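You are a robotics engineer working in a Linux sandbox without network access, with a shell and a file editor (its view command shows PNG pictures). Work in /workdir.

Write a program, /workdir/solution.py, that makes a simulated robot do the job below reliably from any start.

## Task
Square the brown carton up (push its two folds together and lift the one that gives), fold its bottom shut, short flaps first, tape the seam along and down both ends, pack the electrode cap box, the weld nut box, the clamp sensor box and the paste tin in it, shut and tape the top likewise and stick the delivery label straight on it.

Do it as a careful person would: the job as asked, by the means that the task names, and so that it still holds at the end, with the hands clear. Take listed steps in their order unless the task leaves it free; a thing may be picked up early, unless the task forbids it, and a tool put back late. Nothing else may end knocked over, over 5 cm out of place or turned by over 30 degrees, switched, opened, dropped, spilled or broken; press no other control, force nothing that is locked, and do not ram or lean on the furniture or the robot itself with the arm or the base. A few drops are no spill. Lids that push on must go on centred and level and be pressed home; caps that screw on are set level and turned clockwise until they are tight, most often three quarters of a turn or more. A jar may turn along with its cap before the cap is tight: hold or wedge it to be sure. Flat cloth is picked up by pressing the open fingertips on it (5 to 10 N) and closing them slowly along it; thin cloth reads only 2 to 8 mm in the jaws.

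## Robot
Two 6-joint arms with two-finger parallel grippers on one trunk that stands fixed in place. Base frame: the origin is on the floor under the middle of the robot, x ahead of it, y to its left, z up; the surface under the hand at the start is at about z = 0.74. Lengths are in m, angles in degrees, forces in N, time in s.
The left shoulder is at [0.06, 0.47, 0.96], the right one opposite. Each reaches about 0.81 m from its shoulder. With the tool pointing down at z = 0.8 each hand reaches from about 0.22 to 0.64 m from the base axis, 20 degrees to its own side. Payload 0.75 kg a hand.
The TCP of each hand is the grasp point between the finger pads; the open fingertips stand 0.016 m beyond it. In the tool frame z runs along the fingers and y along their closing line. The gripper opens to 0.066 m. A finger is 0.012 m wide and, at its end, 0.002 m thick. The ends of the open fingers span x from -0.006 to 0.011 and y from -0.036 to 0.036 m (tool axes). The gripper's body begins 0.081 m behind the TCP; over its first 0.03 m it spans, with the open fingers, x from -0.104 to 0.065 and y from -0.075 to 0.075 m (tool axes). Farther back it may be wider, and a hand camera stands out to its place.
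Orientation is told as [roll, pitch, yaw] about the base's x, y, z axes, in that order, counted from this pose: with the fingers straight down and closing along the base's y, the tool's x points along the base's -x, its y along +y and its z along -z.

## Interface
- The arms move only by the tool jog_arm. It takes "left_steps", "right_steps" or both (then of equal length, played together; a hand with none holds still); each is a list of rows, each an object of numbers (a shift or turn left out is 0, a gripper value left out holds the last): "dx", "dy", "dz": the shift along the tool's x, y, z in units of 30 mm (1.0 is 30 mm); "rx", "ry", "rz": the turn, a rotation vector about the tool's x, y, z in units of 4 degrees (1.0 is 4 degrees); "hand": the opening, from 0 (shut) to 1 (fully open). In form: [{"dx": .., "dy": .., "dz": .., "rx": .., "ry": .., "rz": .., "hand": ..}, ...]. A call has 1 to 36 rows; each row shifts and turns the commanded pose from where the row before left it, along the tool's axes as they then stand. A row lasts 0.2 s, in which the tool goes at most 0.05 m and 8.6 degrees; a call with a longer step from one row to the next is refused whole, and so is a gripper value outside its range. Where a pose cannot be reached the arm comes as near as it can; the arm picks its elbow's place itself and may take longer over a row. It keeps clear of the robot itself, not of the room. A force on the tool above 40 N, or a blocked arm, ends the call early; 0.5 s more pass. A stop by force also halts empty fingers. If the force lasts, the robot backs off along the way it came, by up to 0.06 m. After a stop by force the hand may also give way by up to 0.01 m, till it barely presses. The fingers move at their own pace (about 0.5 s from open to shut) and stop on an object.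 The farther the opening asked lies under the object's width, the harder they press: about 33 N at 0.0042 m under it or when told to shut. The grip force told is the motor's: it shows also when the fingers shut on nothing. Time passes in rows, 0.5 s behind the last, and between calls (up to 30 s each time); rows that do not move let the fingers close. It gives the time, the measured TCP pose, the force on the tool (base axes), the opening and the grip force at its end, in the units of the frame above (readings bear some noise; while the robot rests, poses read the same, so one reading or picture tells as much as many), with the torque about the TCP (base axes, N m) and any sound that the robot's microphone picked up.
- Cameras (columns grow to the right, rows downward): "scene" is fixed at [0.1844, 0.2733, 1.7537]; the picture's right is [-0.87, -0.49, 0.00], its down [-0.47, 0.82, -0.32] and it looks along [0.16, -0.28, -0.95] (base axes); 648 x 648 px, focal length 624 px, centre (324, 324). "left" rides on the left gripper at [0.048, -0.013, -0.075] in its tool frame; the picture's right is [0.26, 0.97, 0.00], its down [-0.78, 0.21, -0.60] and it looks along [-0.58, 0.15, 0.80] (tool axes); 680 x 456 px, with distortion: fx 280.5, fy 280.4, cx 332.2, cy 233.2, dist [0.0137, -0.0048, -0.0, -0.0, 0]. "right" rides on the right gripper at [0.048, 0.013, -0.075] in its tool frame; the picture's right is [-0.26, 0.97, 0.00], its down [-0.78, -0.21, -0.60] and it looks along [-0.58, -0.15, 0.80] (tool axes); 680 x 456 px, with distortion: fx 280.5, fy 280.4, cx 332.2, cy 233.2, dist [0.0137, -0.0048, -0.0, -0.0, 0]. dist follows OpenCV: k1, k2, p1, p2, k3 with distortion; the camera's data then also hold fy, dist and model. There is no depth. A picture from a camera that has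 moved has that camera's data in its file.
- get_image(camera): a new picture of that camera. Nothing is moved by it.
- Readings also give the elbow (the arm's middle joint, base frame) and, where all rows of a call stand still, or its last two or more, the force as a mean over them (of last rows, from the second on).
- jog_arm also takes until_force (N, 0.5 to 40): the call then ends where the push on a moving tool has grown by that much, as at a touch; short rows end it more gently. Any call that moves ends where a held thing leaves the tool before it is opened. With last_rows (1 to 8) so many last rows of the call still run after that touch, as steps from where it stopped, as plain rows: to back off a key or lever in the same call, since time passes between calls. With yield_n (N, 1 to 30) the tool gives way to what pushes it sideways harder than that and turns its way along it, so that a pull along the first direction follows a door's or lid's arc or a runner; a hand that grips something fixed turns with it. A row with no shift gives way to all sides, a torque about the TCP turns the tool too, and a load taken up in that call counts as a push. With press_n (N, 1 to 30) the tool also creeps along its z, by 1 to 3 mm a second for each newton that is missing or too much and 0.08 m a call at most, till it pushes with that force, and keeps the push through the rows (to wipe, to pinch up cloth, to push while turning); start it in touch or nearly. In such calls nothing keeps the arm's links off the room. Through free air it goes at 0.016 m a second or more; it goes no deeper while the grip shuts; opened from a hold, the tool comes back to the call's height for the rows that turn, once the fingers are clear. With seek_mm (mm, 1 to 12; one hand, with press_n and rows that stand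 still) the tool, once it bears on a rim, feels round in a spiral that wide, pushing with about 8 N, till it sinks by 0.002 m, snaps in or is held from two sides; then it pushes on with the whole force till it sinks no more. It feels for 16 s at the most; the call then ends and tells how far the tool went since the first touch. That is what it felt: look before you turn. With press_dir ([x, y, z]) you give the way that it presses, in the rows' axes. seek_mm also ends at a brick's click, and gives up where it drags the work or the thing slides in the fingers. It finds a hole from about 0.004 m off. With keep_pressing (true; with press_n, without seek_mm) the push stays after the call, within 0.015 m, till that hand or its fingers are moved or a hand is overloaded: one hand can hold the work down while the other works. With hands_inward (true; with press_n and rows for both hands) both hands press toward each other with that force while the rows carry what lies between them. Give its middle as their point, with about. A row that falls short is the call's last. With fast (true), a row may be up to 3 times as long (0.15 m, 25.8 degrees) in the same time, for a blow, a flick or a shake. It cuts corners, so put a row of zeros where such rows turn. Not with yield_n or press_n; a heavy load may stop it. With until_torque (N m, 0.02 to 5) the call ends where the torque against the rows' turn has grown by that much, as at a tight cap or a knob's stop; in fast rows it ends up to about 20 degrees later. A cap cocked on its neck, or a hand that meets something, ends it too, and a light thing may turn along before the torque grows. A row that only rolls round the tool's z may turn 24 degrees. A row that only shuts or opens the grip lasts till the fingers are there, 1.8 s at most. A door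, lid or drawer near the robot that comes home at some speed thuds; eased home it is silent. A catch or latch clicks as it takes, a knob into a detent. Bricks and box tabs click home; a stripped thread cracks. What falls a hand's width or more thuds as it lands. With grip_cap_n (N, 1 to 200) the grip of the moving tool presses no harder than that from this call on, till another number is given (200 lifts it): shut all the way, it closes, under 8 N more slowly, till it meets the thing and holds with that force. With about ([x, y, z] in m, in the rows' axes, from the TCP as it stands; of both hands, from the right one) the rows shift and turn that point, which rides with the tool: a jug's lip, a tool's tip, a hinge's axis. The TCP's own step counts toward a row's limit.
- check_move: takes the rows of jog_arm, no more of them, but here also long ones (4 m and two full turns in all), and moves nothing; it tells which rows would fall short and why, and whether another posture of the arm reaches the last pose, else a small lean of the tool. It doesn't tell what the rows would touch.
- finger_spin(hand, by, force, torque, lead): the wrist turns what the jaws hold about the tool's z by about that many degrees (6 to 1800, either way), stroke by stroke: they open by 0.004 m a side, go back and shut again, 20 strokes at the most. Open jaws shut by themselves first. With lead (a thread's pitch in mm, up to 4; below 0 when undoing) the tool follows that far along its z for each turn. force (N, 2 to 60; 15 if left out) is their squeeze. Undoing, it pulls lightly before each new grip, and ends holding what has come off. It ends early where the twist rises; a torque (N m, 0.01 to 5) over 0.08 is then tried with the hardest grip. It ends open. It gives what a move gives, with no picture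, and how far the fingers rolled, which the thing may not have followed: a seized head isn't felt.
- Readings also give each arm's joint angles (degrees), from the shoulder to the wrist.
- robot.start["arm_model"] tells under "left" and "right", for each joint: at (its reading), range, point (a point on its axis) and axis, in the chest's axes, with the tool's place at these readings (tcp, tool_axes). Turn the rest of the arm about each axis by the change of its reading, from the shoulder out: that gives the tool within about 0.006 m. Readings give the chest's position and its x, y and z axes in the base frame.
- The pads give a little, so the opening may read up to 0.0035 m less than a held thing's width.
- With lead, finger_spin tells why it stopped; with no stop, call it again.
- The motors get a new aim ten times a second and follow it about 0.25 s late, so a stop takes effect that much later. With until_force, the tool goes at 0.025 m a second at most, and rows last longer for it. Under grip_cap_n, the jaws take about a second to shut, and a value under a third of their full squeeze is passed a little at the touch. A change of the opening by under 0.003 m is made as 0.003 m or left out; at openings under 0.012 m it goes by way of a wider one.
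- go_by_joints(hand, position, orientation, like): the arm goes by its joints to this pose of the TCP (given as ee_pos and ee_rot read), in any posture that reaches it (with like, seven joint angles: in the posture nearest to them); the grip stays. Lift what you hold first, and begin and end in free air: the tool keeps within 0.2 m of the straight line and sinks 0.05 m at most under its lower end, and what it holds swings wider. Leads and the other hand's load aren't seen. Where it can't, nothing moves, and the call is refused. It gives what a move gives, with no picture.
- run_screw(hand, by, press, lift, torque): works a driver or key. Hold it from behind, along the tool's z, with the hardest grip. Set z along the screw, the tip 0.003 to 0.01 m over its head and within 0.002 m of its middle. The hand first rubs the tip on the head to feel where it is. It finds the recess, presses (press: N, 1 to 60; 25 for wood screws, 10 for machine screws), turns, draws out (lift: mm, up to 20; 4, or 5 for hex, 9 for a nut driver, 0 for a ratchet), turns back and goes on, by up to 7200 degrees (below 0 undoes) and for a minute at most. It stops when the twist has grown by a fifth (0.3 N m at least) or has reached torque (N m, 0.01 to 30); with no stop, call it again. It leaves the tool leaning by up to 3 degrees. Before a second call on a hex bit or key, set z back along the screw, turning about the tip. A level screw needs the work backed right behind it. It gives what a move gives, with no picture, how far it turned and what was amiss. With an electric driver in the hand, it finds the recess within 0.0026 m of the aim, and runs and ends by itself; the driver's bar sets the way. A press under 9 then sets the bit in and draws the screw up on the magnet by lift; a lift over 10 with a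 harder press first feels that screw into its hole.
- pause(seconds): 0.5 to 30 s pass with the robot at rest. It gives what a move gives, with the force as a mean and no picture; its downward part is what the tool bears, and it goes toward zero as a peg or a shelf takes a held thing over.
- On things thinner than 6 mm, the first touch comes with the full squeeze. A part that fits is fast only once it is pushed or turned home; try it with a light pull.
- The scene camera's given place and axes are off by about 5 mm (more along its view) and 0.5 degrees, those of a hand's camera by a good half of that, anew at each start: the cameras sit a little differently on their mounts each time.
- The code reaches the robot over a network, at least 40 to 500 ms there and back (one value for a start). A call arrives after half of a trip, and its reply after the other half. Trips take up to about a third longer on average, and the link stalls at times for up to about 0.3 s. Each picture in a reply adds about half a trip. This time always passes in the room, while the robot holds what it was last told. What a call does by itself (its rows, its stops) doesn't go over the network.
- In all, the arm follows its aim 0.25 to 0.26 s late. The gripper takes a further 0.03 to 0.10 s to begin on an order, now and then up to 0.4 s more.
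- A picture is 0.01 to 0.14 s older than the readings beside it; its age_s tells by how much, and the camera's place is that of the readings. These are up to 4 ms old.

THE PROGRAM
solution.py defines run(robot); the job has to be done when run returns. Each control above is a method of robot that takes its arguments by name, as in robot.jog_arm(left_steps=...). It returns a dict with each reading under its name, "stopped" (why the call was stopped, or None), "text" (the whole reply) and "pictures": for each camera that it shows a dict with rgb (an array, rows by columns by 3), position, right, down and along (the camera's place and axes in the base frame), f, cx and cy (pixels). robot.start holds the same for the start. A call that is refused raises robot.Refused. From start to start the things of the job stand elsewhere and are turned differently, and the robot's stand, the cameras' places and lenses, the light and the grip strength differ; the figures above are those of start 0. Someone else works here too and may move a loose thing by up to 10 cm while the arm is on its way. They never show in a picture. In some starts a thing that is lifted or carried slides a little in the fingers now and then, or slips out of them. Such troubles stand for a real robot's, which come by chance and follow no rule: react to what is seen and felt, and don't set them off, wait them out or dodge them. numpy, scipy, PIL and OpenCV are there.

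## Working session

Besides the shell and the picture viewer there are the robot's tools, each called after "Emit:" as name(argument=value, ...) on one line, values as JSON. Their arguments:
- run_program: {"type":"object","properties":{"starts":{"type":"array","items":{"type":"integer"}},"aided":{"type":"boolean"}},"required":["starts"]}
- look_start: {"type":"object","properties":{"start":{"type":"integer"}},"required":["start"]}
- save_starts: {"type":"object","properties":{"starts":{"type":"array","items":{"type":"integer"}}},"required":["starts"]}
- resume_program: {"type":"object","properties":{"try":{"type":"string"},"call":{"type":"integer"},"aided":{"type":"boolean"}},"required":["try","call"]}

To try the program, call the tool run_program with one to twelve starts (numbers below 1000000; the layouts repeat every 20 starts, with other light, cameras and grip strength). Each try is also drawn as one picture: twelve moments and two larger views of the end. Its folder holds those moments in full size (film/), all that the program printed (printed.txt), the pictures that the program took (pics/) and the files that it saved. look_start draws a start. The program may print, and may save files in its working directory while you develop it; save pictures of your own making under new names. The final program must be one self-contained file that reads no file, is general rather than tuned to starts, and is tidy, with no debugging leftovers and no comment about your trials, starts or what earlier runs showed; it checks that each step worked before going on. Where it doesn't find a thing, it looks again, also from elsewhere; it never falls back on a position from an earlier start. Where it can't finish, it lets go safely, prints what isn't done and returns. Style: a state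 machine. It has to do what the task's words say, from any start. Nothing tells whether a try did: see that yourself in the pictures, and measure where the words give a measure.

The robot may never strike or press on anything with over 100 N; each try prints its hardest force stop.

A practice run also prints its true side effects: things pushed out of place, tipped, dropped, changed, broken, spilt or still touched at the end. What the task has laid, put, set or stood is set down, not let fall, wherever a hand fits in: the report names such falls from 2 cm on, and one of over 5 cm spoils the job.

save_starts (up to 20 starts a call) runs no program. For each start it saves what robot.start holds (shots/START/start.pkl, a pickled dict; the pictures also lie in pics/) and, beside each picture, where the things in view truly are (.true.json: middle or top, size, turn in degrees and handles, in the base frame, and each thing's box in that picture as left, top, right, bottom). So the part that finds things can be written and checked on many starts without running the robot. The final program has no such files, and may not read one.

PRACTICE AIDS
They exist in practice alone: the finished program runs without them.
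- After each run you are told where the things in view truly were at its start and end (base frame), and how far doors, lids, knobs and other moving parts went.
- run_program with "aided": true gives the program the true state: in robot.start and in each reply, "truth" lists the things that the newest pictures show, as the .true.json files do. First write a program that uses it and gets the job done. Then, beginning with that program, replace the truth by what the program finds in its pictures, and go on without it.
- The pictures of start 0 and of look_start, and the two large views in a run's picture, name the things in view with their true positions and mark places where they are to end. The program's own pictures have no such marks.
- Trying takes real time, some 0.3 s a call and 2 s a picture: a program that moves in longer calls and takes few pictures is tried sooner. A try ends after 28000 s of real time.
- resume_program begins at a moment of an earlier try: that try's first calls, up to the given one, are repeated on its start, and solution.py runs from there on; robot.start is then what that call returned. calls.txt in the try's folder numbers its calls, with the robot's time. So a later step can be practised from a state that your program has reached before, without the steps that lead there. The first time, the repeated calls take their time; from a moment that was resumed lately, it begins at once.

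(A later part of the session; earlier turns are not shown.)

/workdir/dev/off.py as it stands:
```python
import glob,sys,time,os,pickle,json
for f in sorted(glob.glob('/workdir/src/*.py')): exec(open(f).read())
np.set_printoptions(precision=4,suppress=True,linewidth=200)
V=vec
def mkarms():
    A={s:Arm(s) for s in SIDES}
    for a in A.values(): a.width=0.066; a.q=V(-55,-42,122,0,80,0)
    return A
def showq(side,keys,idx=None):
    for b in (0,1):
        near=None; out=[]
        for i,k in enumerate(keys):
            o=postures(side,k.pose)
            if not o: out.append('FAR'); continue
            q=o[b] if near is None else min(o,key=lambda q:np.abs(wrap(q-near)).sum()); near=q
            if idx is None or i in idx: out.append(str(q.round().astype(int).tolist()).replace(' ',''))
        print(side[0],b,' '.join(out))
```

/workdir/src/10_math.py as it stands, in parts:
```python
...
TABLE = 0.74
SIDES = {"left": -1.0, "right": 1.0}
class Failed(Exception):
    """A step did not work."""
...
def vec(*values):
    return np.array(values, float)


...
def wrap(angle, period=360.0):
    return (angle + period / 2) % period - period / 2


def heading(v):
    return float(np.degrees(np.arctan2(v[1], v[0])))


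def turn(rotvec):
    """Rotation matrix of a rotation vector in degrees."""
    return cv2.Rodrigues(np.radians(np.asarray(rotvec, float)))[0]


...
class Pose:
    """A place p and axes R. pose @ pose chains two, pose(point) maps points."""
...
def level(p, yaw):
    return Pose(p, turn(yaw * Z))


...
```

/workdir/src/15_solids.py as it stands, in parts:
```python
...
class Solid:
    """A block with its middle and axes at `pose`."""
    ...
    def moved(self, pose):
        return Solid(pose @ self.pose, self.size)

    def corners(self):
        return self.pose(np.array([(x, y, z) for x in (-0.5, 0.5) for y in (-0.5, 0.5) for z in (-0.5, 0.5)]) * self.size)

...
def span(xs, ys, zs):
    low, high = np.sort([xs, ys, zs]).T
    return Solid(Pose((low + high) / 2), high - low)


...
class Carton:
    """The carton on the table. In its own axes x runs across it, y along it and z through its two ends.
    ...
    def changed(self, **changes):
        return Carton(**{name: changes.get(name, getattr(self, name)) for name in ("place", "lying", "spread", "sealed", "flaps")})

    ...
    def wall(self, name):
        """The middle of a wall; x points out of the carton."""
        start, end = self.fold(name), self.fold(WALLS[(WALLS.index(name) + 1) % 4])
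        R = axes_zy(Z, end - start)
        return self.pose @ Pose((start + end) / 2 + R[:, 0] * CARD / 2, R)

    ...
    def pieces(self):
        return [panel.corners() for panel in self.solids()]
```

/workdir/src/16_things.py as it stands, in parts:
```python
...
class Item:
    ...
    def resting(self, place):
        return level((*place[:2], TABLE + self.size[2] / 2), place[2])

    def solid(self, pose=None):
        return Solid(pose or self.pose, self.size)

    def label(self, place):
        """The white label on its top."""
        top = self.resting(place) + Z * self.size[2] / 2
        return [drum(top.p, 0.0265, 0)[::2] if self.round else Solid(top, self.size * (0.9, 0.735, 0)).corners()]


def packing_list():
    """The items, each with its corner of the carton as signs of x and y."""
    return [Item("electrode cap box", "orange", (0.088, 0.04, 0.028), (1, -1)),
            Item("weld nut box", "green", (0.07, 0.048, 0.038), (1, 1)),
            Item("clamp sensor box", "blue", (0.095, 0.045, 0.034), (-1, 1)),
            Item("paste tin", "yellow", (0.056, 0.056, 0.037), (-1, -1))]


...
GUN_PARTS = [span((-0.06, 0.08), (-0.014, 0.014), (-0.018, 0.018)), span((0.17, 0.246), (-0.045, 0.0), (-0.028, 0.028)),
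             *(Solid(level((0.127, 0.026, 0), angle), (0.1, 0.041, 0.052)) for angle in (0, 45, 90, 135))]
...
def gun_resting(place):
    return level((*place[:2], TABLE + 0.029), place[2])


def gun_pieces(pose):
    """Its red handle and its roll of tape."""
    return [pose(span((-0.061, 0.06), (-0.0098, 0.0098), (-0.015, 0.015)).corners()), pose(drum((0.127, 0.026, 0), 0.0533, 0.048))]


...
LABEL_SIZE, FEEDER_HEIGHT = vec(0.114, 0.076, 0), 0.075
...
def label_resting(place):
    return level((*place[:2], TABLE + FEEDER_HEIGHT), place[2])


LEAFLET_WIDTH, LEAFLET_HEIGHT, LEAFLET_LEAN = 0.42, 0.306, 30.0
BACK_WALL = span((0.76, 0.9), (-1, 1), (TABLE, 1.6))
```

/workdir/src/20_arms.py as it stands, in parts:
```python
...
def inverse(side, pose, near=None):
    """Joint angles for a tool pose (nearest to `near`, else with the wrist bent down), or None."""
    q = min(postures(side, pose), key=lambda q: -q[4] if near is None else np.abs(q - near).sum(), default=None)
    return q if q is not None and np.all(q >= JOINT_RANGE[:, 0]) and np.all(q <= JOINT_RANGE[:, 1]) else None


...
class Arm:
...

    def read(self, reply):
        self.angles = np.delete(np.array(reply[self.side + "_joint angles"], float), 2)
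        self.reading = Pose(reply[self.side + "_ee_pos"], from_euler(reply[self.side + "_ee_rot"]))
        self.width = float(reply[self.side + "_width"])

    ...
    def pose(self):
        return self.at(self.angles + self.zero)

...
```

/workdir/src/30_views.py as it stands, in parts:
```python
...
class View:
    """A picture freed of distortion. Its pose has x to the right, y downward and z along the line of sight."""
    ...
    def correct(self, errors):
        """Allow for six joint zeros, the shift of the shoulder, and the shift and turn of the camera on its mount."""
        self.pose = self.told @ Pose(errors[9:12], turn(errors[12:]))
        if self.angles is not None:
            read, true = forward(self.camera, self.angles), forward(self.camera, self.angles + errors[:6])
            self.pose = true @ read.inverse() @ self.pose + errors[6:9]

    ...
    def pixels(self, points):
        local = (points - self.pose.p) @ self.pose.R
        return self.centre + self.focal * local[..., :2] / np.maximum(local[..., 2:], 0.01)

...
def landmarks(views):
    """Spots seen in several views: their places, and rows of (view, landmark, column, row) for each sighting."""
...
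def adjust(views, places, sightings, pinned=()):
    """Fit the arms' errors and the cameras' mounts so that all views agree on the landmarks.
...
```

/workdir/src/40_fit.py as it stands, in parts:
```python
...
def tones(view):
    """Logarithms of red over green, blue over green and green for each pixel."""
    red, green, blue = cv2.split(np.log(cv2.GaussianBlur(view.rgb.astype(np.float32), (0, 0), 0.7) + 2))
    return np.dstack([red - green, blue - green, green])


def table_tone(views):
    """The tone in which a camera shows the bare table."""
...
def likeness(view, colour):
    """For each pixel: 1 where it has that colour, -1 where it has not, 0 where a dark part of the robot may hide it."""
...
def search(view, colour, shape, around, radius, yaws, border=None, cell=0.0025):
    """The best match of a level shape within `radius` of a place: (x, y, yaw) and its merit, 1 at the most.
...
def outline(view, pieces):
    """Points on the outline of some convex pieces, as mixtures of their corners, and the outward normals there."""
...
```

Emit:
run_program(starts=[0,1,2,3,4,6,8,9,10,11], aided=true)

```text
start 0: the program ran to its end; ended at 84 s after 34 calls; force stops 0; side effects: none; picture: runs/059_start0/film.png
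truly, at the start (base frame, m): brown carton middle [0.385, -0.082, 0.742], turned -104.0 degrees; electrode cap box middle [0.302, 0.171, 0.754], turned 52.0 degrees; brown carton inside top [0.342, -0.071, 0.828], turned -104.0 degrees; weld nut box middle [0.308, 0.353, 0.759], turned 37.0 degrees; clamp sensor box middle [0.39, 0.128, 0.757], turned 82.0 degrees; paste tin middle [0.551, 0.081, 0.758], turned -179.0 degrees; delivery label middle [0.517, 0.269, 0.815], turned -55.0 degrees; label feeder middle [0.538, 0.284, 0.777], turned -55.0 degrees; brown carton left bottom flap middle [0.307, -0.025, 0.749], turned to 0.0 degrees (shut 90.0, open 0.0); brown carton front bottom flap middle [0.294, -0.058, 0.742], turned to 0.0 degrees (shut 90.0, open 0.0); brown carton left wall middle [0.394, -0.048, 0.749], turned to 2.0 degrees (shut 90.0, open 0.0); brown carton back bottom flap middle [0.252, -0.223, 0.752], turned to 0.0 degrees (shut 90.0, open 0.0); brown carton back wall middle [0.343, -0.246, 0.752], turned to 178.0 degrees (shut 90.0, open 0.0); brown carton left top flap middle [0.481, -0.07, 0.749], turned to 0.0 degrees (shut 90.0, open 0.0); brown carton front top flap middle [0.476, -0.105, 0.742], turned to 0.0 degrees (shut 90.0, open 0.0); brown carton back top flap middle [0.434, -0.27, 0.752], turned to 0.0 degrees (shut 90.0, open 0.0)
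truly, at the end (base frame, m): brown carton middle [0.385, -0.082, 0.742], turned -104.0 degrees; electrode cap box middle [0.302, 0.171, 0.754], turned 52.0 degrees; brown carton inside top [0.342, -0.071, 0.828], turned -104.0 degrees; weld nut box middle [0.308, 0.353, 0.759], turned 37.0 degrees; clamp sensor box middle [0.39, 0.128, 0.757], turned 82.0 degrees; paste tin middle [0.551, 0.081, 0.758], turned -179.0 degrees; delivery label middle [0.517, 0.269, 0.815], turned -55.0 degrees
truly, parts that move: brown carton left bottom flap turns from 90 (shut) to 0 (open) degrees: 0 at the start, 0 to 0 on the way, 0 at the end; brown carton front bottom flap turns from 90 (shut) to 0 (open) degrees: 0 at the start, 0 to 0 on the way, 0 at the end; brown carton left wall turns from 90 (shut) to 0 (open) degrees: 2 at the start, 2 to 2 on the way, 2 at the end; brown carton back bottom flap turns from 90 (shut) to 0 (open) degrees: 0 at the start, 0 to 0 on the way, 0 at the end; brown carton back wall turns from 90 (shut) to 0 (open) degrees: 178 at the start, 178 to 178 on the way, 178 at the end; brown carton left top flap turns from 90 (shut) to 0 (open) degrees: 0 at the start, 0 to 0 on the way, 0 at the end; brown carton front top flap turns from 90 (shut) to 0 (open) degrees: 0 at the start, 0 to 0 on the way, 0 at the end; brown carton back top flap turns from 90 (shut) to 0 (open) degrees: 0 at the start, 0 to 0 on the way, 0 at the end

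start 1: the program ran to its end; ended at 83 s after 34 calls; force stops 0; side effects: none; picture: runs/059_start1/film.png
truly, at the start (base frame, m): brown carton middle [0.394, -0.162, 0.742], turned -103.0 degrees; electrode cap box middle [0.349, 0.219, 0.754], turned 108.0 degrees; brown carton inside top [0.351, -0.151, 0.828], turned -103.0 degrees; weld nut box middle [0.273, 0.075, 0.759], turned -127.0 degrees; clamp sensor box middle [0.444, 0.103, 0.757], turned 52.0 degrees; paste tin middle [0.52, 0.202, 0.758], turned 0.0 degrees; delivery label middle [0.577, 0.028, 0.815], turned -56.0 degrees; brown carton left bottom flap middle [0.315, -0.107, 0.749], turned to 0.0 degrees (shut 90.0, open 0.0); brown carton front bottom flap middle [0.303, -0.14, 0.742], turned to 0.0 degrees (shut 90.0, open 0.0); brown carton left wall middle [0.402, -0.127, 0.749], turned to 2.0 degrees (shut 90.0, open 0.0); brown carton left top flap middle [0.49, -0.148, 0.749], turned to 0.0 degrees (shut 90.0, open 0.0); brown carton front top flap middle [0.485, -0.183, 0.742], turned to 0.0 degrees (shut 90.0, open 0.0); brown carton back bottom flap middle [0.263, -0.305, 0.752], turned to 0.0 degrees (shut 90.0, open 0.0); brown carton back wall middle [0.354, -0.327, 0.752], turned to 178.0 degrees (shut 90.0, open 0.0); label feeder middle [0.599, 0.043, 0.777], turned -56.0 degrees; brown carton back top flap middle [0.446, -0.349, 0.752], turned to 0.0 degrees (shut 90.0, open 0.0)
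truly, at the end (base frame, m): brown carton middle [0.394, -0.162, 0.742], turned -103.0 degrees; electrode cap box middle [0.349, 0.219, 0.754], turned 108.0 degrees; brown carton inside top [0.351, -0.151, 0.828], turned -103.0 degrees; weld nut box middle [0.273, 0.075, 0.759], turned -127.0 degrees; clamp sensor box middle [0.444, 0.103, 0.757], turned 52.0 degrees; paste tin middle [0.52, 0.202, 0.758], turned 0.0 degrees; delivery label middle [0.577, 0.028, 0.815], turned -56.0 degrees; red tape gun middle [0.452, -0.609, 0.769], turned -8.0 degrees
truly, parts that move: brown carton left bottom flap turns from 90 (shut) to 0 (open) degrees: 0 at the start, 0 to 0 on the way, 0 at the end; brown carton front bottom flap turns from 90 (shut) to 0 (open) degrees: 0 at the start, 0 to 0 on the way, 0 at the end; brown carton left wall turns from 90 (shut) to 0 (open) degrees: 2 at the start, 2 to 2 on the way, 2 at the end; brown carton left top flap turns from 90 (shut) to 0 (open) degrees: 0 at the start, 0 to 0 on the way, 0 at the end; brown carton front top flap turns from 90 (shut) to 0 (open) degrees: 0 at the start, 0 to 0 on the way, 0 at the end; brown carton back bottom flap turns from 90 (shut) to 0 (open) degrees: 0 at the start, 0 to 0 on the way, 0 at the end; brown carton back wall turns from 90 (shut) to 0 (open) degrees: 178 at the start, 178 to 178 on the way, 178 at the end; brown carton back top flap turns from 90 (shut) to 0 (open) degrees: 0 at the start, 0 to 0 on the way, 0 at the end

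start 2: the program ran to its end; ended at 85 s after 34 calls; force stops 0; side effects: none; picture: runs/059_start2/film.png
truly, at the start (base frame, m): brown carton middle [0.331, -0.177, 0.742], turned -93.0 degrees; electrode cap box middle [0.298, 0.134, 0.754], turned -10.0 degrees; brown carton inside top [0.287, -0.175, 0.828], turned -93.0 degrees; weld nut box middle [0.321, -0.009, 0.759], turned 0.0 degrees; clamp sensor box middle [0.426, 0.026, 0.757], turned -85.0 degrees; paste tin middle [0.398, 0.235, 0.758], turned -150.0 degrees; delivery label middle [0.599, 0.028, 0.815], turned -77.0 degrees; brown carton left wall middle [0.333, -0.142, 0.749], turned to 2.0 degrees (shut 90.0, open 0.0); brown carton left top flap middle [0.423, -0.147, 0.749], turned to 0.0 degrees (shut 90.0, open 0.0); brown carton front top flap middle [0.425, -0.183, 0.742], turned to 0.0 degrees (shut 90.0, open 0.0); brown carton left bottom flap middle [0.244, -0.137, 0.749], turned to 0.0 degrees (shut 90.0, open 0.0); brown carton front bottom flap middle [0.238, -0.172, 0.742], turned to 0.0 degrees (shut 90.0, open 0.0); brown carton back wall middle [0.322, -0.347, 0.752], turned to 178.0 degrees (shut 90.0, open 0.0); brown carton back top flap middle [0.416, -0.352, 0.752], turned to 0.0 degrees (shut 90.0, open 0.0); brown carton back bottom flap middle [0.228, -0.342, 0.752], turned to 0.0 degrees (shut 90.0, open 0.0); label feeder middle [0.624, 0.034, 0.777], turned -77.0 degrees
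truly, at the end (base frame, m): brown carton middle [0.331, -0.177, 0.742], turned -93.0 degrees; electrode cap box middle [0.298, 0.134, 0.754], turned -10.0 degrees; brown carton inside top [0.287, -0.175, 0.828], turned -93.0 degrees; weld nut box middle [0.321, -0.009, 0.759], turned 0.0 degrees; clamp sensor box middle [0.426, 0.026, 0.757], turned -85.0 degrees; paste tin middle [0.398, 0.235, 0.758], turned -150.0 degrees; delivery label middle [0.599, 0.028, 0.815], turned -77.0 degrees
truly, parts that move: brown carton left wall turns from 90 (shut) to 0 (open) degrees: 2 at the start, 2 to 2 on the way, 2 at the end; brown carton left top flap turns from 90 (shut) to 0 (open) degrees: 0 at the start, 0 to 0 on the way, 0 at the end; brown carton front top flap turns from 90 (shut) to 0 (open) degrees: 0 at the start, 0 to 0 on the way, 0 at the end; brown carton left bottom flap turns from 90 (shut) to 0 (open) degrees: 0 at the start, 0 to 0 on the way, 0 at the end; brown carton front bottom flap turns from 90 (shut) to 0 (open) degrees: 0 at the start, 0 to 0 on the way, 0 at the end; brown carton back wall turns from 90 (shut) to 0 (open) degrees: 178 at the start, 178 to 178 on the way, 178 at the end; brown carton back top flap turns from 90 (shut) to 0 (open) degrees: 0 at the start, 0 to 0 on the way, 0 at the end; brown carton back bottom flap turns from 90 (shut) to 0 (open) degrees: 0 at the start, 0 to 0 on the way, 0 at the end

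start 3: the program ran to its end; ended at 97 s after 34 calls; force stops 0; side effects: none; picture: runs/059_start3/film.png
truly, at the start (base frame, m): brown carton middle [0.498, -0.149, 0.742], turned -102.0 degrees; electrode cap box middle [0.34, 0.07, 0.754], turned -29.0 degrees; brown carton inside top [0.455, -0.139, 0.828], turned -102.0 degrees; weld nut box middle [0.461, 0.052, 0.759], turned 93.0 degrees; clamp sensor box middle [0.491, 0.183, 0.757], turned -98.0 degrees; paste tin middle [0.407, 0.206, 0.758], turned 131.0 degrees; delivery label middle [0.65, 0.08, 0.815], turned -78.0 degrees; brown carton left bottom flap middle [0.418, -0.095, 0.749], turned to 0.0 degrees (shut 90.0, open 0.0); brown carton front bottom flap middle [0.406, -0.129, 0.742], turned to 0.0 degrees (shut 90.0, open 0.0); brown carton back bottom flap middle [0.37, -0.295, 0.752], turned to 0.0 degrees (shut 90.0, open 0.0); brown carton left wall middle [0.506, -0.114, 0.749], turned to 2.0 degrees (shut 90.0, open 0.0); brown carton back wall middle [0.462, -0.315, 0.752], turned to 178.0 degrees (shut 90.0, open 0.0); brown carton left top flap middle [0.593, -0.133, 0.749], turned to 0.0 degrees (shut 90.0, open 0.0); brown carton front top flap middle [0.59, -0.169, 0.742], turned to 0.0 degrees (shut 90.0, open 0.0); brown carton back top flap middle [0.554, -0.335, 0.752], turned to 0.0 degrees (shut 90.0, open 0.0); label feeder middle [0.676, 0.085, 0.777], turned -78.0 degrees
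truly, at the end (base frame, m): brown carton middle [0.498, -0.149, 0.742], turned -102.0 degrees; electrode cap box middle [0.34, 0.07, 0.754], turned -29.0 degrees; brown carton inside top [0.455, -0.139, 0.828], turned -102.0 degrees; weld nut box middle [0.461, 0.052, 0.759], turned 93.0 degrees; clamp sensor box middle [0.491, 0.183, 0.757], turned -98.0 degrees; paste tin middle [0.407, 0.206, 0.758], turned 131.0 degrees; delivery label middle [0.65, 0.08, 0.815], turned -78.0 degrees; red tape gun middle [0.453, -0.571, 0.769], turned 5.0 degrees
truly, parts that move: brown carton left bottom flap turns from 90 (shut) to 0 (open) degrees: 0 at the start, 0 to 0 on the way, 0 at the end; brown carton front bottom flap turns from 90 (shut) to 0 (open) degrees: 0 at the start, 0 to 0 on the way, 0 at the end; brown carton back bottom flap turns from 90 (shut) to 0 (open) degrees: 0 at the start, 0 to 0 on the way, 0 at the end; brown carton left wall turns from 90 (shut) to 0 (open) degrees: 2 at the start, 2 to 2 on the way, 2 at the end; brown carton back wall turns from 90 (shut) to 0 (open) degrees: 178 at the start, 178 to 178 on the way, 178 at the end; brown carton left top flap turns from 90 (shut) to 0 (open) degrees: 0 at the start, 0 to 0 on the way, 0 at the end; brown carton front top flap turns from 90 (shut) to 0 (open) degrees: 0 at the start, 0 to 0 on the way, 0 at the end; brown carton back top flap turns from 90 (shut) to 0 (open) degrees: 0 at the start, 0 to 0 on the way, 0 at the end

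start 4: the program ran to its end; ended at 82 s after 34 calls; force stops 0; side effects: none; picture: runs/059_start4/film.png
truly, at the start (base frame, m): brown carton middle [0.385, -0.115, 0.742], turned -90.0 degrees; electrode cap box middle [0.474, 0.271, 0.754], turned -18.0 degrees; brown carton inside top [0.34, -0.115, 0.828], turned -90.0 degrees; weld nut box middle [0.335, 0.27, 0.759], turned -117.0 degrees; clamp sensor box middle [0.438, 0.105, 0.757], turned -178.0 degrees; paste tin middle [0.569, -0.02, 0.758], turned -154.0 degrees; delivery label middle [0.55, 0.125, 0.815], turned -90.0 degrees; label feeder middle [0.576, 0.125, 0.777], turned -90.0 degrees; brown carton left bottom flap middle [0.295, -0.08, 0.749], turned to 0.0 degrees (shut 90.0, open 0.0); brown carton left wall middle [0.385, -0.08, 0.749], turned to 2.0 degrees (shut 90.0, open 0.0); brown carton front bottom flap middle [0.291, -0.115, 0.742], turned to 0.0 degrees (shut 90.0, open 0.0); brown carton left top flap middle [0.475, -0.08, 0.749], turned to 0.0 degrees (shut 90.0, open 0.0); brown carton front top flap middle [0.479, -0.115, 0.742], turned to 0.0 degrees (shut 90.0, open 0.0); brown carton back bottom flap middle [0.291, -0.285, 0.752], turned to 0.0 degrees (shut 90.0, open 0.0); brown carton back wall middle [0.385, -0.285, 0.752], turned to 178.0 degrees (shut 90.0, open 0.0); brown carton back top flap middle [0.479, -0.285, 0.752], turned to 0.0 degrees (shut 90.0, open 0.0)
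truly, at the end (base frame, m): brown carton middle [0.385, -0.115, 0.742], turned -90.0 degrees; electrode cap box middle [0.474, 0.271, 0.754], turned -18.0 degrees; brown carton inside top [0.34, -0.115, 0.828], turned -90.0 degrees; weld nut box middle [0.335, 0.27, 0.759], turned -117.0 degrees; clamp sensor box middle [0.438, 0.105, 0.757], turned -178.0 degrees; paste tin middle [0.569, -0.02, 0.758], turned -154.0 degrees; delivery label middle [0.55, 0.125, 0.815], turned -90.0 degrees; red tape gun middle [0.424, -0.516, 0.769], turned 10.0 degrees
truly, parts that move: brown carton left bottom flap turns from 90 (shut) to 0 (open) degrees: 0 at the start, 0 to 0 on the way, 0 at the end; brown carton left wall turns from 90 (shut) to 0 (open) degrees: 2 at the start, 2 to 2 on the way, 2 at the end; brown carton front bottom flap turns from 90 (shut) to 0 (open) degrees: 0 at the start, 0 to 0 on the way, 0 at the end; brown carton left top flap turns from 90 (shut) to 0 (open) degrees: 0 at the start, 0 to 0 on the way, 0 at the end; brown carton front top flap turns from 90 (shut) to 0 (open) degrees: 0 at the start, 0 to 0 on the way, 0 at the end; brown carton back bottom flap turns from 90 (shut) to 0 (open) degrees: 0 at the start, 0 to 0 on the way, 0 at the end; brown carton back wall turns from 90 (shut) to 0 (open) degrees: 178 at the start, 178 to 178 on the way, 178 at the end; brown carton back top flap turns from 90 (shut) to 0 (open) degrees: 0 at the start, 0 to 0 on the way, 0 at the end

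start 6: the program ran to its end; ended at 84 s after 34 calls; force stops 0; side effects: none; picture: runs/059_start6/film.png
truly, at the start (base frame, m): brown carton middle [0.359, -0.142, 0.742], turned -101.0 degrees; electrode cap box middle [0.257, 0.066, 0.754], turned -17.0 degrees; brown carton inside top [0.316, -0.133, 0.828], turned -101.0 degrees; weld nut box middle [0.326, 0.215, 0.759], turned 121.0 degrees; clamp sensor box middle [0.407, 0.067, 0.757], turned 77.0 degrees; paste tin middle [0.394, 0.308, 0.758], turned 78.0 degrees; delivery label middle [0.512, 0.096, 0.815], turned -108.0 degrees; brown carton left bottom flap middle [0.278, -0.09, 0.749], turned to 0.0 degrees (shut 90.0, open 0.0); brown carton front bottom flap middle [0.267, -0.124, 0.742], turned to 0.0 degrees (shut 90.0, open 0.0); brown carton left wall middle [0.366, -0.107, 0.749], turned to 2.0 degrees (shut 90.0, open 0.0); label feeder middle [0.537, 0.088, 0.777], turned -108.0 degrees; brown carton back bottom flap middle [0.235, -0.291, 0.752], turned to 0.0 degrees (shut 90.0, open 0.0); brown carton left top flap middle [0.454, -0.125, 0.749], turned to 0.0 degrees (shut 90.0, open 0.0); brown carton back wall middle [0.327, -0.309, 0.752], turned to 178.0 degrees (shut 90.0, open 0.0); brown carton front top flap middle [0.452, -0.16, 0.742], turned to 0.0 degrees (shut 90.0, open 0.0); brown carton back top flap middle [0.419, -0.327, 0.752], turned to 0.0 degrees (shut 90.0, open 0.0)
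truly, at the end (base frame, m): brown carton middle [0.359, -0.142, 0.742], turned -101.0 degrees; electrode cap box middle [0.257, 0.066, 0.754], turned -17.0 degrees; brown carton inside top [0.316, -0.133, 0.828], turned -101.0 degrees; weld nut box middle [0.326, 0.215, 0.759], turned 121.0 degrees; clamp sensor box middle [0.407, 0.067, 0.757], turned 77.0 degrees; paste tin middle [0.394, 0.308, 0.758], turned 78.0 degrees; delivery label middle [0.512, 0.096, 0.815], turned -108.0 degrees; red tape gun middle [0.386, -0.524, 0.769], turned -11.0 degrees
truly, parts that move: brown carton left bottom flap turns from 90 (shut) to 0 (open) degrees: 0 at the start, 0 to 0 on the way, 0 at the end; brown carton front bottom flap turns from 90 (shut) to 0 (open) degrees: 0 at the start, 0 to 0 on the way, 0 at the end; brown carton left wall turns from 90 (shut) to 0 (open) degrees: 2 at the start, 2 to 2 on the way, 2 at the end; brown carton back bottom flap turns from 90 (shut) to 0 (open) degrees: 0 at the start, 0 to 0 on the way, 0 at the end; brown carton left top flap turns from 90 (shut) to 0 (open) degrees: 0 at the start, 0 to 0 on the way, 0 at the end; brown carton back wall turns from 90 (shut) to 0 (open) degrees: 178 at the start, 178 to 178 on the way, 178 at the end; brown carton front top flap turns from 90 (shut) to 0 (open) degrees: 0 at the start, 0 to 0 on the way, 0 at the end; brown carton back top flap turns from 90 (shut) to 0 (open) degrees: 0 at the start, 0 to 0 on the way, 0 at the end

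start 8: the program ran to its end; ended at 87 s after 34 calls; force stops 0; side effects: none; picture: runs/059_start8/film.png
truly, at the start (base frame, m): brown carton middle [0.458, -0.188, 0.742], turned -84.0 degrees; electrode cap box middle [0.464, 0.015, 0.754], turned 10.0 degrees; brown carton inside top [0.413, -0.192, 0.828], turned -84.0 degrees; weld nut box middle [0.34, 0.215, 0.759], turned -165.0 degrees; clamp sensor box middle [0.403, 0.118, 0.757], turned -150.0 degrees; paste tin middle [0.544, 0.246, 0.758], turned -75.0 degrees; delivery label middle [0.615, 0.034, 0.815], turned -69.0 degrees; brown carton left bottom flap middle [0.365, -0.162, 0.749], turned to 0.0 degrees (shut 90.0, open 0.0); brown carton front bottom flap middle [0.364, -0.197, 0.742], turned to 0.0 degrees (shut 90.0, open 0.0); brown carton left wall middle [0.454, -0.153, 0.749], turned to 2.0 degrees (shut 90.0, open 0.0); brown carton left top flap middle [0.544, -0.144, 0.749], turned to 0.0 degrees (shut 90.0, open 0.0); brown carton back bottom flap middle [0.381, -0.366, 0.752], turned to 0.0 degrees (shut 90.0, open 0.0); brown carton front top flap middle [0.551, -0.178, 0.742], turned to 0.0 degrees (shut 90.0, open 0.0); label feeder middle [0.639, 0.043, 0.777], turned -69.0 degrees; brown carton back wall middle [0.474, -0.357, 0.752], turned to 178.0 degrees (shut 90.0, open 0.0); brown carton back top flap middle [0.568, -0.348, 0.752], turned to 0.0 degrees (shut 90.0, open 0.0)
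truly, at the end (base frame, m): brown carton middle [0.458, -0.188, 0.742], turned -84.0 degrees; electrode cap box middle [0.464, 0.015, 0.754], turned 10.0 degrees; brown carton inside top [0.413, -0.192, 0.828], turned -84.0 degrees; weld nut box middle [0.34, 0.215, 0.759], turned -165.0 degrees; clamp sensor box middle [0.403, 0.118, 0.757], turned -150.0 degrees; paste tin middle [0.544, 0.246, 0.758], turned -75.0 degrees; delivery label middle [0.615, 0.034, 0.815], turned -69.0 degrees
truly, parts that move: brown carton left bottom flap turns from 90 (shut) to 0 (open) degrees: 0 at the start, 0 to 0 on the way, 0 at the end; brown carton front bottom flap turns from 90 (shut) to 0 (open) degrees: 0 at the start, 0 to 0 on the way, 0 at the end; brown carton left wall turns from 90 (shut) to 0 (open) degrees: 2 at the start, 2 to 2 on the way, 2 at the end; brown carton left top flap turns from 90 (shut) to 0 (open) degrees: 0 at the start, 0 to 0 on the way, 0 at the end; brown carton back bottom flap turns from 90 (shut) to 0 (open) degrees: 0 at the start, 0 to 0 on the way, 0 at the end; brown carton front top flap turns from 90 (shut) to 0 (open) degrees: 0 at the start, 0 to 0 on the way, 0 at the end; brown carton back wall turns from 90 (shut) to 0 (open) degrees: 178 at the start, 178 to 178 on the way, 178 at the end; brown carton back top flap turns from 90 (shut) to 0 (open) degrees: 0 at the start, 0 to 0 on the way, 0 at the end

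start 9: the program ran to its end; ended at 83 s after 34 calls; force stops 0; side effects: none; picture: runs/059_start9/film.png
truly, at the start (base frame, m): brown carton middle [0.385, -0.203, 0.742], turned -92.0 degrees; electrode cap box middle [0.274, 0.037, 0.754], turned -26.0 degrees; brown carton inside top [0.341, -0.202, 0.828], turned -92.0 degrees; weld nut box middle [0.239, 0.182, 0.759], turned -127.0 degrees; clamp sensor box middle [0.401, 0.079, 0.757], turned -89.0 degrees; paste tin middle [0.406, 0.241, 0.758], turned 11.0 degrees; delivery label middle [0.552, 0.03, 0.815], turned -75.0 degrees; brown carton left wall middle [0.387, -0.168, 0.749], turned to 2.0 degrees (shut 90.0, open 0.0); brown carton left bottom flap middle [0.297, -0.165, 0.749], turned to 0.0 degrees (shut 90.0, open 0.0); brown carton front bottom flap middle [0.292, -0.2, 0.742], turned to 0.0 degrees (shut 90.0, open 0.0); brown carton left top flap middle [0.476, -0.171, 0.749], turned to 0.0 degrees (shut 90.0, open 0.0); brown carton front top flap middle [0.479, -0.206, 0.742], turned to 0.0 degrees (shut 90.0, open 0.0); brown carton back wall middle [0.38, -0.373, 0.752], turned to 178.0 degrees (shut 90.0, open 0.0); brown carton back bottom flap middle [0.286, -0.37, 0.752], turned to 0.0 degrees (shut 90.0, open 0.0); brown carton back top flap middle [0.474, -0.376, 0.752], turned to 0.0 degrees (shut 90.0, open 0.0); label feeder middle [0.577, 0.037, 0.777], turned -75.0 degrees
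truly, at the end (base frame, m): brown carton middle [0.385, -0.203, 0.742], turned -92.0 degrees; electrode cap box middle [0.274, 0.037, 0.754], turned -26.0 degrees; brown carton inside top [0.341, -0.202, 0.828], turned -92.0 degrees; weld nut box middle [0.239, 0.182, 0.759], turned -127.0 degrees; clamp sensor box middle [0.401, 0.079, 0.757], turned -89.0 degrees; paste tin middle [0.406, 0.241, 0.758], turned 11.0 degrees; delivery label middle [0.552, 0.03, 0.815], turned -75.0 degrees; red tape gun middle [0.439, -0.601, 0.769], turned -6.0 degrees; brown carton back bottom flap middle [0.286, -0.37, 0.752], turned to 0.0 degrees (shut 90.0, open 0.0)
truly, parts that move: brown carton left wall turns from 90 (shut) to 0 (open) degrees: 2 at the start, 2 to 2 on the way, 2 at the end; brown carton left bottom flap turns from 90 (shut) to 0 (open) degrees: 0 at the start, 0 to 0 on the way, 0 at the end; brown carton front bottom flap turns from 90 (shut) to 0 (open) degrees: 0 at the start, 0 to 0 on the way, 0 at the end; brown carton left top flap turns from 90 (shut) to 0 (open) degrees: 0 at the start, 0 to 0 on the way, 0 at the end; brown carton front top flap turns from 90 (shut) to 0 (open) degrees: 0 at the start, 0 to 0 on the way, 0 at the end; brown carton back wall turns from 90 (shut) to 0 (open) degrees: 178 at the start, 178 to 178 on the way, 178 at the end; brown carton back bottom flap turns from 90 (shut) to 0 (open) degrees: 0 at the start, 0 to 0 on the way, 0 at the end; brown carton back top flap turns from 90 (shut) to 0 (open) degrees: 0 at the start, 0 to 0 on the way, 0 at the end

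start 10: the program ran to its end; ended at 98 s after 34 calls; force stops 0; side effects: none; picture: runs/059_start10/film.png
truly, at the start (base frame, m): brown carton middle [0.398, -0.195, 0.742], turned -102.0 degrees; electrode cap box middle [0.278, 0.036, 0.754], turned -1.0 degrees; brown carton inside top [0.355, -0.185, 0.828], turned -102.0 degrees; weld nut box middle [0.303, 0.143, 0.759], turned 94.0 degrees; clamp sensor box middle [0.411, 0.039, 0.757], turned 21.0 degrees; paste tin middle [0.428, 0.153, 0.758], turned -156.0 degrees; delivery label middle [0.55, 0.053, 0.815], turned -74.0 degrees; brown carton left wall middle [0.406, -0.16, 0.749], turned to 2.0 degrees (shut 90.0, open 0.0); brown carton left bottom flap middle [0.318, -0.141, 0.749], turned to 0.0 degrees (shut 90.0, open 0.0); brown carton front bottom flap middle [0.307, -0.174, 0.742], turned to 0.0 degrees (shut 90.0, open 0.0); brown carton left top flap middle [0.494, -0.18, 0.749], turned to 0.0 degrees (shut 90.0, open 0.0); brown carton front top flap middle [0.49, -0.215, 0.742], turned to 0.0 degrees (shut 90.0, open 0.0); brown carton back wall middle [0.362, -0.361, 0.752], turned to 178.0 degrees (shut 90.0, open 0.0); brown carton back bottom flap middle [0.27, -0.34, 0.752], turned to 0.0 degrees (shut 90.0, open 0.0); brown carton back top flap middle [0.454, -0.381, 0.752], turned to 0.0 degrees (shut 90.0, open 0.0); label feeder middle [0.575, 0.06, 0.777], turned -74.0 degrees
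truly, at the end (base frame, m): brown carton middle [0.398, -0.195, 0.742], turned -102.0 degrees; electrode cap box middle [0.278, 0.036, 0.754], turned -1.0 degrees; brown carton inside top [0.355, -0.185, 0.828], turned -102.0 degrees; weld nut box middle [0.303, 0.143, 0.759], turned 94.0 degrees; clamp sensor box middle [0.411, 0.039, 0.757], turned 21.0 degrees; paste tin middle [0.428, 0.153, 0.758], turned -156.0 degrees; delivery label middle [0.55, 0.053, 0.815], turned -74.0 degrees
truly, parts that move: brown carton left wall turns from 90 (shut) to 0 (open) degrees: 2 at the start, 2 to 2 on the way, 2 at the end; brown carton left bottom flap turns from 90 (shut) to 0 (open) degrees: 0 at the start, 0 to 0 on the way, 0 at the end; brown carton front bottom flap turns from 90 (shut) to 0 (open) degrees: 0 at the start, 0 to 0 on the way, 0 at the end; brown carton left top flap turns from 90 (shut) to 0 (open) degrees: 0 at the start, 0 to 0 on the way, 0 at the end; brown carton front top flap turns from 90 (shut) to 0 (open) degrees: 0 at the start, 0 to 0 on the way, 0 at the end; brown carton back wall turns from 90 (shut) to 0 (open) degrees: 178 at the start, 178 to 178 on the way, 178 at the end; brown carton back bottom flap turns from 90 (shut) to 0 (open) degrees: 0 at the start, 0 to 0 on the way, 0 at the end; brown carton back top flap turns from 90 (shut) to 0 (open) degrees: 0 at the start, 0 to 0 on the way, 0 at the end

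start 11: the program ran to its end; ended at 84 s after 34 calls; force stops 0; side effects: none; picture: runs/059_start11/film.png
truly, at the start (base frame, m): brown carton middle [0.351, -0.153, 0.742], turned -99.0 degrees; electrode cap box middle [0.249, 0.063, 0.754], turned -1.0 degrees; brown carton inside top [0.307, -0.146, 0.828], turned -99.0 degrees; weld nut box middle [0.237, 0.143, 0.759], turned 21.0 degrees; clamp sensor box middle [0.391, 0.113, 0.757], turned 60.0 degrees; paste tin middle [0.281, 0.288, 0.758], turned -52.0 degrees; delivery label middle [0.539, 0.081, 0.815], turned -82.0 degrees; brown carton left wall middle [0.357, -0.119, 0.749], turned to 2.0 degrees (shut 90.0, open 0.0); brown carton left bottom flap middle [0.268, -0.104, 0.749], turned to 0.0 degrees (shut 90.0, open 0.0); brown carton front bottom flap middle [0.259, -0.138, 0.742], turned to 0.0 degrees (shut 90.0, open 0.0); brown carton left top flap middle [0.446, -0.133, 0.749], turned to 0.0 degrees (shut 90.0, open 0.0); brown carton front top flap middle [0.444, -0.169, 0.742], turned to 0.0 degrees (shut 90.0, open 0.0); brown carton back wall middle [0.323, -0.321, 0.752], turned to 178.0 degrees (shut 90.0, open 0.0); brown carton back bottom flap middle [0.231, -0.305, 0.752], turned to 0.0 degrees (shut 90.0, open 0.0); brown carton back top flap middle [0.416, -0.336, 0.752], turned to 0.0 degrees (shut 90.0, open 0.0); leaflet middle [0.606, -0.225, 0.873], turned -89.0 degrees
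truly, at the end (base frame, m): brown carton middle [0.351, -0.153, 0.742], turned -99.0 degrees; electrode cap box middle [0.249, 0.063, 0.754], turned -1.0 degrees; brown carton inside top [0.307, -0.146, 0.828], turned -99.0 degrees; weld nut box middle [0.237, 0.143, 0.759], turned 21.0 degrees; clamp sensor box middle [0.391, 0.113, 0.757], turned 60.0 degrees; paste tin middle [0.281, 0.288, 0.758], turned -52.0 degrees; delivery label middle [0.539, 0.081, 0.815], turned -82.0 degrees; red tape gun middle [0.432, -0.554, 0.769], turned -1.0 degrees
truly, parts that move: brown carton left wall turns from 90 (shut) to 0 (open) degrees: 2 at the start, 2 to 2 on the way, 2 at the end; brown carton left bottom flap turns from 90 (shut) to 0 (open) degrees: 0 at the start, 0 to 0 on the way, 0 at the end; brown carton front bottom flap turns from 90 (shut) to 0 (open) degrees: 0 at the start, 0 to 0 on the way, 0 at the end; brown carton left top flap turns from 90 (shut) to 0 (open) degrees: 0 at the start, 0 to 0 on the way, 0 at the end; brown carton front top flap turns from 90 (shut) to 0 (open) degrees: 0 at the start, 0 to 0 on the way, 0 at the end; brown carton back wall turns from 90 (shut) to 0 (open) degrees: 178 at the start, 178 to 178 on the way, 178 at the end; brown carton back bottom flap turns from 90 (shut) to 0 (open) degrees: 0 at the start, 0 to 0 on the way, 0 at the end; brown carton back top flap turns from 90 (shut) to 0 (open) degrees: 0 at the start, 0 to 0 on the way, 0 at the end
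```

```bash
cd /workdir; cat > src/60_bench.py <<'E'


# ---------------------------------------------------------------- what lies on the bench

MIDDLE, EXTENT = vec(0.42, -0.1), 0.6


def locate(views, colour, shape, around, radius, yaws, least, border=None, reach=0.006):
    """(x, y, yaw) of a level shape, from the first view whose best match the others bear out; else None."""
    for view in views:
        guess, merit = search(view, colour, shape, around, radius, yaws, border)
        if merit > least:
            place, share, length = fit(views, colour, shape, guess, (0.01, 0.01, 8), reach)
            if share > 0.6 and length > 0.08:
                return place
    return None


class Bench:
    """What the cameras have shown of the things on the table."""

    def __init__(self, robot, arms):
        self.robot, self.arms = robot, arms
        self.errors, self.tones = {}, {}
        self.carton = self.gun = self.label = None
        self.items = packing_list()
        self.fixtures = [BACK_WALL]

    def picture(self, camera):
        picture = self.robot.get_image(camera=camera)["pictures"][camera]
        view = View(camera, picture, self.arms[camera].angles if camera in SIDES else None)
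        if self.errors:
            view.correct(self.errors[camera])
            view.table = self.tones[camera]
        return view

    def pictures(self, *cameras):
        return [self.picture(camera) for camera in ("scene", *cameras)]

    def calibrate(self, views):
        """Find the errors of the arms and cameras from overlapping views. Gives the landmarks seen."""
        places, sightings = landmarks(views)
        if len(places) < 100:
            raise Failed("the pictures have too little in common")
        errors, places, agreeing = adjust(views, places, sightings)
        self.errors = dict(zip(CAMERAS, errors))
        for camera in CAMERAS:
            own = [view for view in views if view.camera == camera]
            self.tones[camera] = table_tone(own)
            for view in own:
                view.table = self.tones[camera]
        for side in SIDES:
            self.arms[side].recalibrate(self.errors[side][:6], self.errors[side][6:9])
        return places[~np.isnan(places[:, 0])]

    def things(self, *without):
        """The solids of all that stands on the table."""
        solids = self.fixtures + [item.solid() for item in self.items if item.pose and item not in without]
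        if self.carton and "carton" not in without:
            solids += self.carton.solids()
        if self.gun and "gun" not in without:
            solids += [part.moved(self.gun) for part in GUN_PARTS]
        if self.label and "label" not in without:
            solids.append(Solid(self.label, LABEL_SIZE))
        return solids

    def find_leaflet(self, spots):
        """The leaning leaflet, as the plane on which most of the high landmarks lie."""
        spots = spots[(spots[:, 2] > TABLE + 0.09) & (spots[:, 2] < TABLE + 0.28) & (spots[:, 0] > 0.4) & (spots[:, 1] < 0.15)]
        best = (0, None, None)
        for yaw in range(-30, 31, 2):
            R = turn(yaw * Z) @ turn(LEAFLET_LEAN * Y)
            local = (spots - TABLE * Z) @ R
            near = np.abs(local[:, 0] - local[:, :1]) < 0.005
            if len(spots) and near.sum(1).max() > best[0]:
                best = (near.sum(1).max(), R, local[near[near.sum(1).argmax()]])
        count, R, local = best
        if count < 15:
            return False
        depth, (low, high) = np.median(local[:, 0]), np.percentile(local[:, 1], (2, 98))
        slack = max(LEAFLET_WIDTH - (high - low), 0.02) * 0.6
        self.fixtures.append(span((depth, depth + 0.2), (low - slack, high + slack), (0, LEAFLET_HEIGHT)).moved(Pose(TABLE * Z, R)))
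        return True

    def find_item(self, item, views):
        around, radius = (item.pose.p, 0.14) if item.pose else (MIDDLE, EXTENT)
        place = locate(views, "white", item.label, around, radius, [0] if item.round else range(0, 180, 10), 0.1, item.colour)
        if place is not None:
            item.pose = item.resting(place)
        return place is not None

    def find_gun(self, views):
        around, radius = (self.gun.p, 0.15) if self.gun else (MIDDLE, EXTENT)
        place = locate(views, "gun", lambda place: gun_pieces(gun_resting(place)), around, radius, range(0, 360, 10), 0.35, reach=0.015)
        if place is not None:
            self.gun = gun_resting(place)
        return place is not None

    def find_label(self, views):
        around, radius = (self.label.p, 0.14) if self.label else (MIDDLE, EXTENT)
        place = locate(views, "white", lambda place: [Solid(label_resting(place), LABEL_SIZE).corners()], around, radius,
                       range(-90, 90, 6), 0.6)
        if place is not None:
            self.label = label_resting(place)
        return place is not None

    def find_flat_carton(self, views):
        flat = Carton((0, 0, 0), lying=True, spread=2.5)
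        place = locate(views, "card", lambda place: flat.changed(place=place).pieces(), MIDDLE, 0.3, range(-60, 61, 4), 0.5, reach=0.012)
        if place is not None:
            self.carton = flat.changed(place=place)
        return place is not None
E
python3 - <<'E'
s=open('/workdir/src/20_arms.py').read()
s=s.replace('''    def read(self, reply):''','''    def recalibrate(self, zero, shift):
        self.q = self.q + zero - self.zero
        self.zero, self.shift = zero, shift

    def read(self, reply):''',1)
open('/workdir/src/20_arms.py','w').write(s)
E
cat > dev/vis.py <<'E'
exec(open('/workdir/dev/off.py').read())
DIRS={int(d.split('start')[1]):d for d in sorted(glob.glob('/workdir/runs/05[89]_start*'))}
def load(D):
    S=pickle.load(open(D+'/survey.pkl','rb')); views=[View(c,p,q) for c,p,q,_ in S]
    global landmarks
    if not os.path.exists(D+'/marks.pkl'): pickle.dump(landmarks(views),open(D+'/marks.pkl','wb'))
    lm=landmarks; landmarks=lambda v:pickle.load(open(D+'/marks.pkl','rb'))
    b=Bench(None,mkarms()); spots=b.calibrate(views); landmarks=lm
    return b,views[::-1],{t['name']:t for s in S for t in s[3]},spots
def draw(v,pieces,im,col=(0,255,0)):
    m,n=outline(v,pieces)
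    for p in v.pixels(m@np.vstack(pieces)): cv2.circle(im,tuple((p*16).round().astype(int)),8,col,-1,cv2.LINE_AA,4)
E
cat > dev/det4.py <<'E'
exec(open('/workdir/dev/vis.py').read())
def e(p,t,per=180,c='centre',add=0): 
    c=np.array(t[c]).ravel(); return '%d,%d,%.1f'%(*((p.p-c)[:2]*1000).round(),wrap(heading(p.R[:,0])-t['yaw']-add,per))
for s in map(int,sys.argv[1:]):
    b,views,T,spots=load(DIRS[s]); t0=time.time(); o='%d n%d'%(s,len(spots))
    o+=' C '+(e(Pose(b.carton.wall('front').p,b.carton.middle.R),T['brown carton'],add=90) if b.find_flat_carton(views) else 'X')
    o+=' G '+(e(b.gun,T['red tape gun'],360,'handles') if b.find_gun(views) else 'X')
    o+=' L '+(e(b.label,T['delivery label'],add=90) if b.find_label(views) else 'X')
    for it in b.items: o+=' '+it.name[:2]+' '+(e(it.pose,T[it.name],1 if it.round else 180) if b.find_item(it,views) else 'X')
    if b.find_leaflet(spots):
        f=b.fixtures[-1]; t=T['leaflet']; L=level((*t['centre'][:2],TABLE),t['yaw']+90).inverse()(f.corners()[[0,2]]); o+=' leaf %s'%(L[:,:2]*1000).round().astype(int).tolist()
    else: o+=' leaf X'
    print(o,'%.0fs'%(time.time()-t0),flush=True)
    pickle.dump((b.carton.place,b.gun and (b.gun.p,b.gun.R),b.label and (b.label.p,b.label.R),[i.pose and (i.pose.p,i.pose.R) for i in b.items],[(f.pose.p,f.pose.R,f.size) for f in b.fixtures]),open('/workdir/dev/lay%d.pkl'%s,'wb'))
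E
export OMP_NUM_THREADS=1; python3 dev/det4.py 0 1 2 3 4 6 8 > /tmp/a.txt 2>&1 & python3 dev/det4.py 9 10 11 5 7 12 17 > /tmp/b.txt 2>&1; wait; cat /tmp/a.txt /tmp/b.txt
```

```text
0 n196 C 6,2,-0.8 G X L 8,-1,0.5 el 5,1,0.7 we 6,0,0.0 cl 6,1,-0.3 pa 8,1,0.0 leaf [[-260, -194], [-252, 252]] 7s
1 n206 C -7,1,-0.0 G X L -7,3,0.6 el -8,1,0.3 we -6,1,0.6 cl -8,2,0.8 pa -9,2,0.0 leaf [[-249, -180], [-249, 260]] 6s
2 n153 C 3,3,-0.3 G X L 4,2,-0.1 el 2,2,-0.1 we 3,2,0.3 cl 3,2,-0.2 pa 3,3,0.0 leaf [[-263, -192], [-255, 241]] 6s
Traceback (most recent call last):
  File "/workdir/dev/det4.py", line 11, in <module>
    f=b.fixtures[-1]; t=T['leaflet']; L=level((*t['centre'][:2],TABLE),t['yaw']+90).inverse()(f.corners()[[0,2]]); o+=' leaf %s'%(L[:,:2]*1000).round().astype(int).tolist()
                        ~^^^^^^^^^^^
KeyError: 'leaflet'
9 n139 C -5,0,0.1 G 2,2,-0.3 L -4,1,0.2 el -4,1,-0.8 we -4,0,-0.3 cl -4,1,0.6 pa -4,0,0.0 leaf [[-257, -177], [-249, 263]] 2s
10 n164 C -2,2,-0.8 G 1,0,-0.1 L 0,0,-0.2 el -2,2,0.1 we -2,1,-0.3 cl -1,1,0.2 pa -1,1,0.0 leaf [[-252, -203], [-244, 226]] 2s
11 n166 C 0,0,-0.7 G 7,-4,1.3 L 1,2,-0.4 el 1,2,0.2 we 1,2,0.4 cl 1,1,0.0 pa 2,3,0.0 leaf [[-229, -165], [-221, 280]] 2s
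5 n264 C -2,-2,-0.4 G -1,-2,-0.2 L 2,-4,-0.4 el 1,-2,-0.2 we 2,-2,-0.2 cl 2,-3,-0.8 pa 2,-3,0.0 leaf [[-256, -171], [-256, 279]] 2s
7 n177 C -6,1,-0.0 G X L -4,1,-0.2 el X we -6,2,-0.3 cl -5,0,0.8 pa -7,3,0.0 leaf [[-245, -196], [-245, 256]] 8s
12 n189 C -3,0,0.4 G 3,2,0.3 L 0,3,0.6 el -2,3,-0.1 we -3,7,-0.2 cl -6,4,1.5 pa -6,6,0.0 leaf [[-259, -163], [-267, 287]] 2s
17 n210 C 3,0,0.2 G 7,4,-1.1 L 6,1,0.5 el 4,0,0.7 we X cl 4,1,0.3 pa 5,0,0.0 leaf [[-260, -206], [-260, 226]] 4s
```

```bash
cd /workdir; sed -i 's/(low - slack, high + slack), (0, LEAFLET_HEIGHT)).moved(Pose(TABLE \* Z, R)))/(low - slack, high + slack), (0, LEAFLET_HEIGHT)).moved(foot))/; s/^        self.fixtures.append(span((depth, depth + 0.2)/        foot = Pose(TABLE * Z + level((0, 0, 0), heading(R[:, 0]))(depth \/ cosd(LEAFLET_LEAN) * X), R)\n        self.fixtures.append(span((0, 0.2)/' src/60_bench.py; cat > /tmp/t.py <<'E'
exec(open('/workdir/dev/vis.py').read())
ims=[]
for s,what in ((0,'gun'),(1,'gun'),(2,'gun'),(7,'gun'),(7,0),(17,1)):
    b,views,T,spots=load(DIRS[s]); v=views[0]
    if what=='gun': col,sh,yaws,bo,re='gun',lambda p:gun_pieces(gun_resting(p)),range(0,360,10),None,0.015; t=T['red tape gun']
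    else: it=b.items[what]; col,sh,yaws,bo,re='white',it.label,range(0,180,10),it.colour,0.006; t=T[it.name]
    g,m=search(v,col,sh,MIDDLE,EXTENT,yaws,bo); p,a,n=fit(views,col,sh,g,(.01,.01,8),re); print(s,what,g,'%.2f'%m,p,'%.2f %.2f'%(a,n),t['centre'],t['yaw'],[round(fit([u],col,sh,p,(1e-4,1e-4,.01),0.004)[1],1) for u in views])
    im=v.rgb[:,:,::-1].copy(); draw(v,sh(p),im); c=v.pixels(np.array(t['centre'])); M=np.array([[1.5,0,150-1.5*c[0]],[0,1.5,150-1.5*c[1]]])
    ims.append(np.vstack([cv2.warpAffine(im,M,(300,300)),cv2.warpAffine(cv2.cvtColor((np.clip(likeness(v,col),-1,1)*127+128).astype(np.uint8),8),M,(300,300))]))
cv2.imwrite('v/a.png',np.hstack(ims))
E
python3 /tmp/t.py
```

```text
0 gun [  0.4425  -0.36   290.    ] 0.61 [  0.4377  -0.3566 291.5324] 0.50 2.06 [0.466, -0.475, 0.769] 1.0 [np.float64(0.6), np.float64(0.7), np.float64(0.4), np.float64(0.8), np.float64(0.7), 0.0, np.float64(0.1), 0.0, np.float64(0.0), np.float64(0.5), np.float64(0.3), 0.0, np.float64(0.0), 0.0, np.float64(0.7)]
1 gun [  0.595   -0.5275 200.    ] 0.40 [  0.5932  -0.5271 205.0871] 0.38 1.42 [0.452, -0.609, 0.769] -8.0 [np.float64(0.3), np.float64(0.6), np.float64(0.3), np.float64(0.1), np.float64(0.6), 0.0, np.float64(0.0), 0.0, 0.0, np.float64(0.0), np.float64(0.0), 0.0, np.float64(0.3), 0.0, np.float64(0.6)]
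2 gun [  0.6125  -0.5225 210.    ] 0.58 [  0.612   -0.5187 207.7784] 0.42 1.60 [0.47, -0.61, 0.769] 0.0 [np.float64(0.5), np.float64(0.6), np.float64(0.0), np.float64(0.1), np.float64(0.6), 0.0, np.float64(0.0), 0.0, 0.0, np.float64(0.0), np.float64(0.1), 0.0, np.float64(0.9), 0.0, np.float64(0.5)]
7 gun [ 0.2875 -0.6    10.    ] 0.78 [ 0.286  -0.5995 11.9653] 0.54 1.67 [0.374, -0.566, 0.769] 10.0 [np.float64(0.7), np.float64(0.0), np.float64(0.5), np.float64(0.2), np.float64(0.9), 0.0, 0.0, 0.0, np.float64(1.0), 0.0, np.float64(0.3), 0.0, np.float64(0.1), 0.0, np.float64(0.3)]
7 0 [0.245 0.025 0.   ] 0.24 [ 0.245   0.0261 -2.0069] 0.59 0.87 [0.25, 0.025, 0.754] -2.0 [np.float64(1.0), np.float64(0.1), np.float64(0.0), 0.0, np.float64(1.0), 0.0, 0.0, 0.0, np.float64(1.0), np.float64(0.0), 0.0, np.float64(1.0), 0.0, np.float64(0.0), 0.0]
17 1 [  0.29    0.275 170.   ] 0.57 [  0.2908   0.2734 174.9994] 0.59 1.04 [0.287, 0.274, 0.759] 175.0 [np.float64(1.0), np.float64(1.0), np.float64(0.4), np.float64(1.0), np.float64(0.4), np.float64(0.0), 0.0, np.float64(0.0), np.float64(0.5), np.float64(0.9), 0.0, np.float64(0.9), 0.0, 0.0, 0.0]
```

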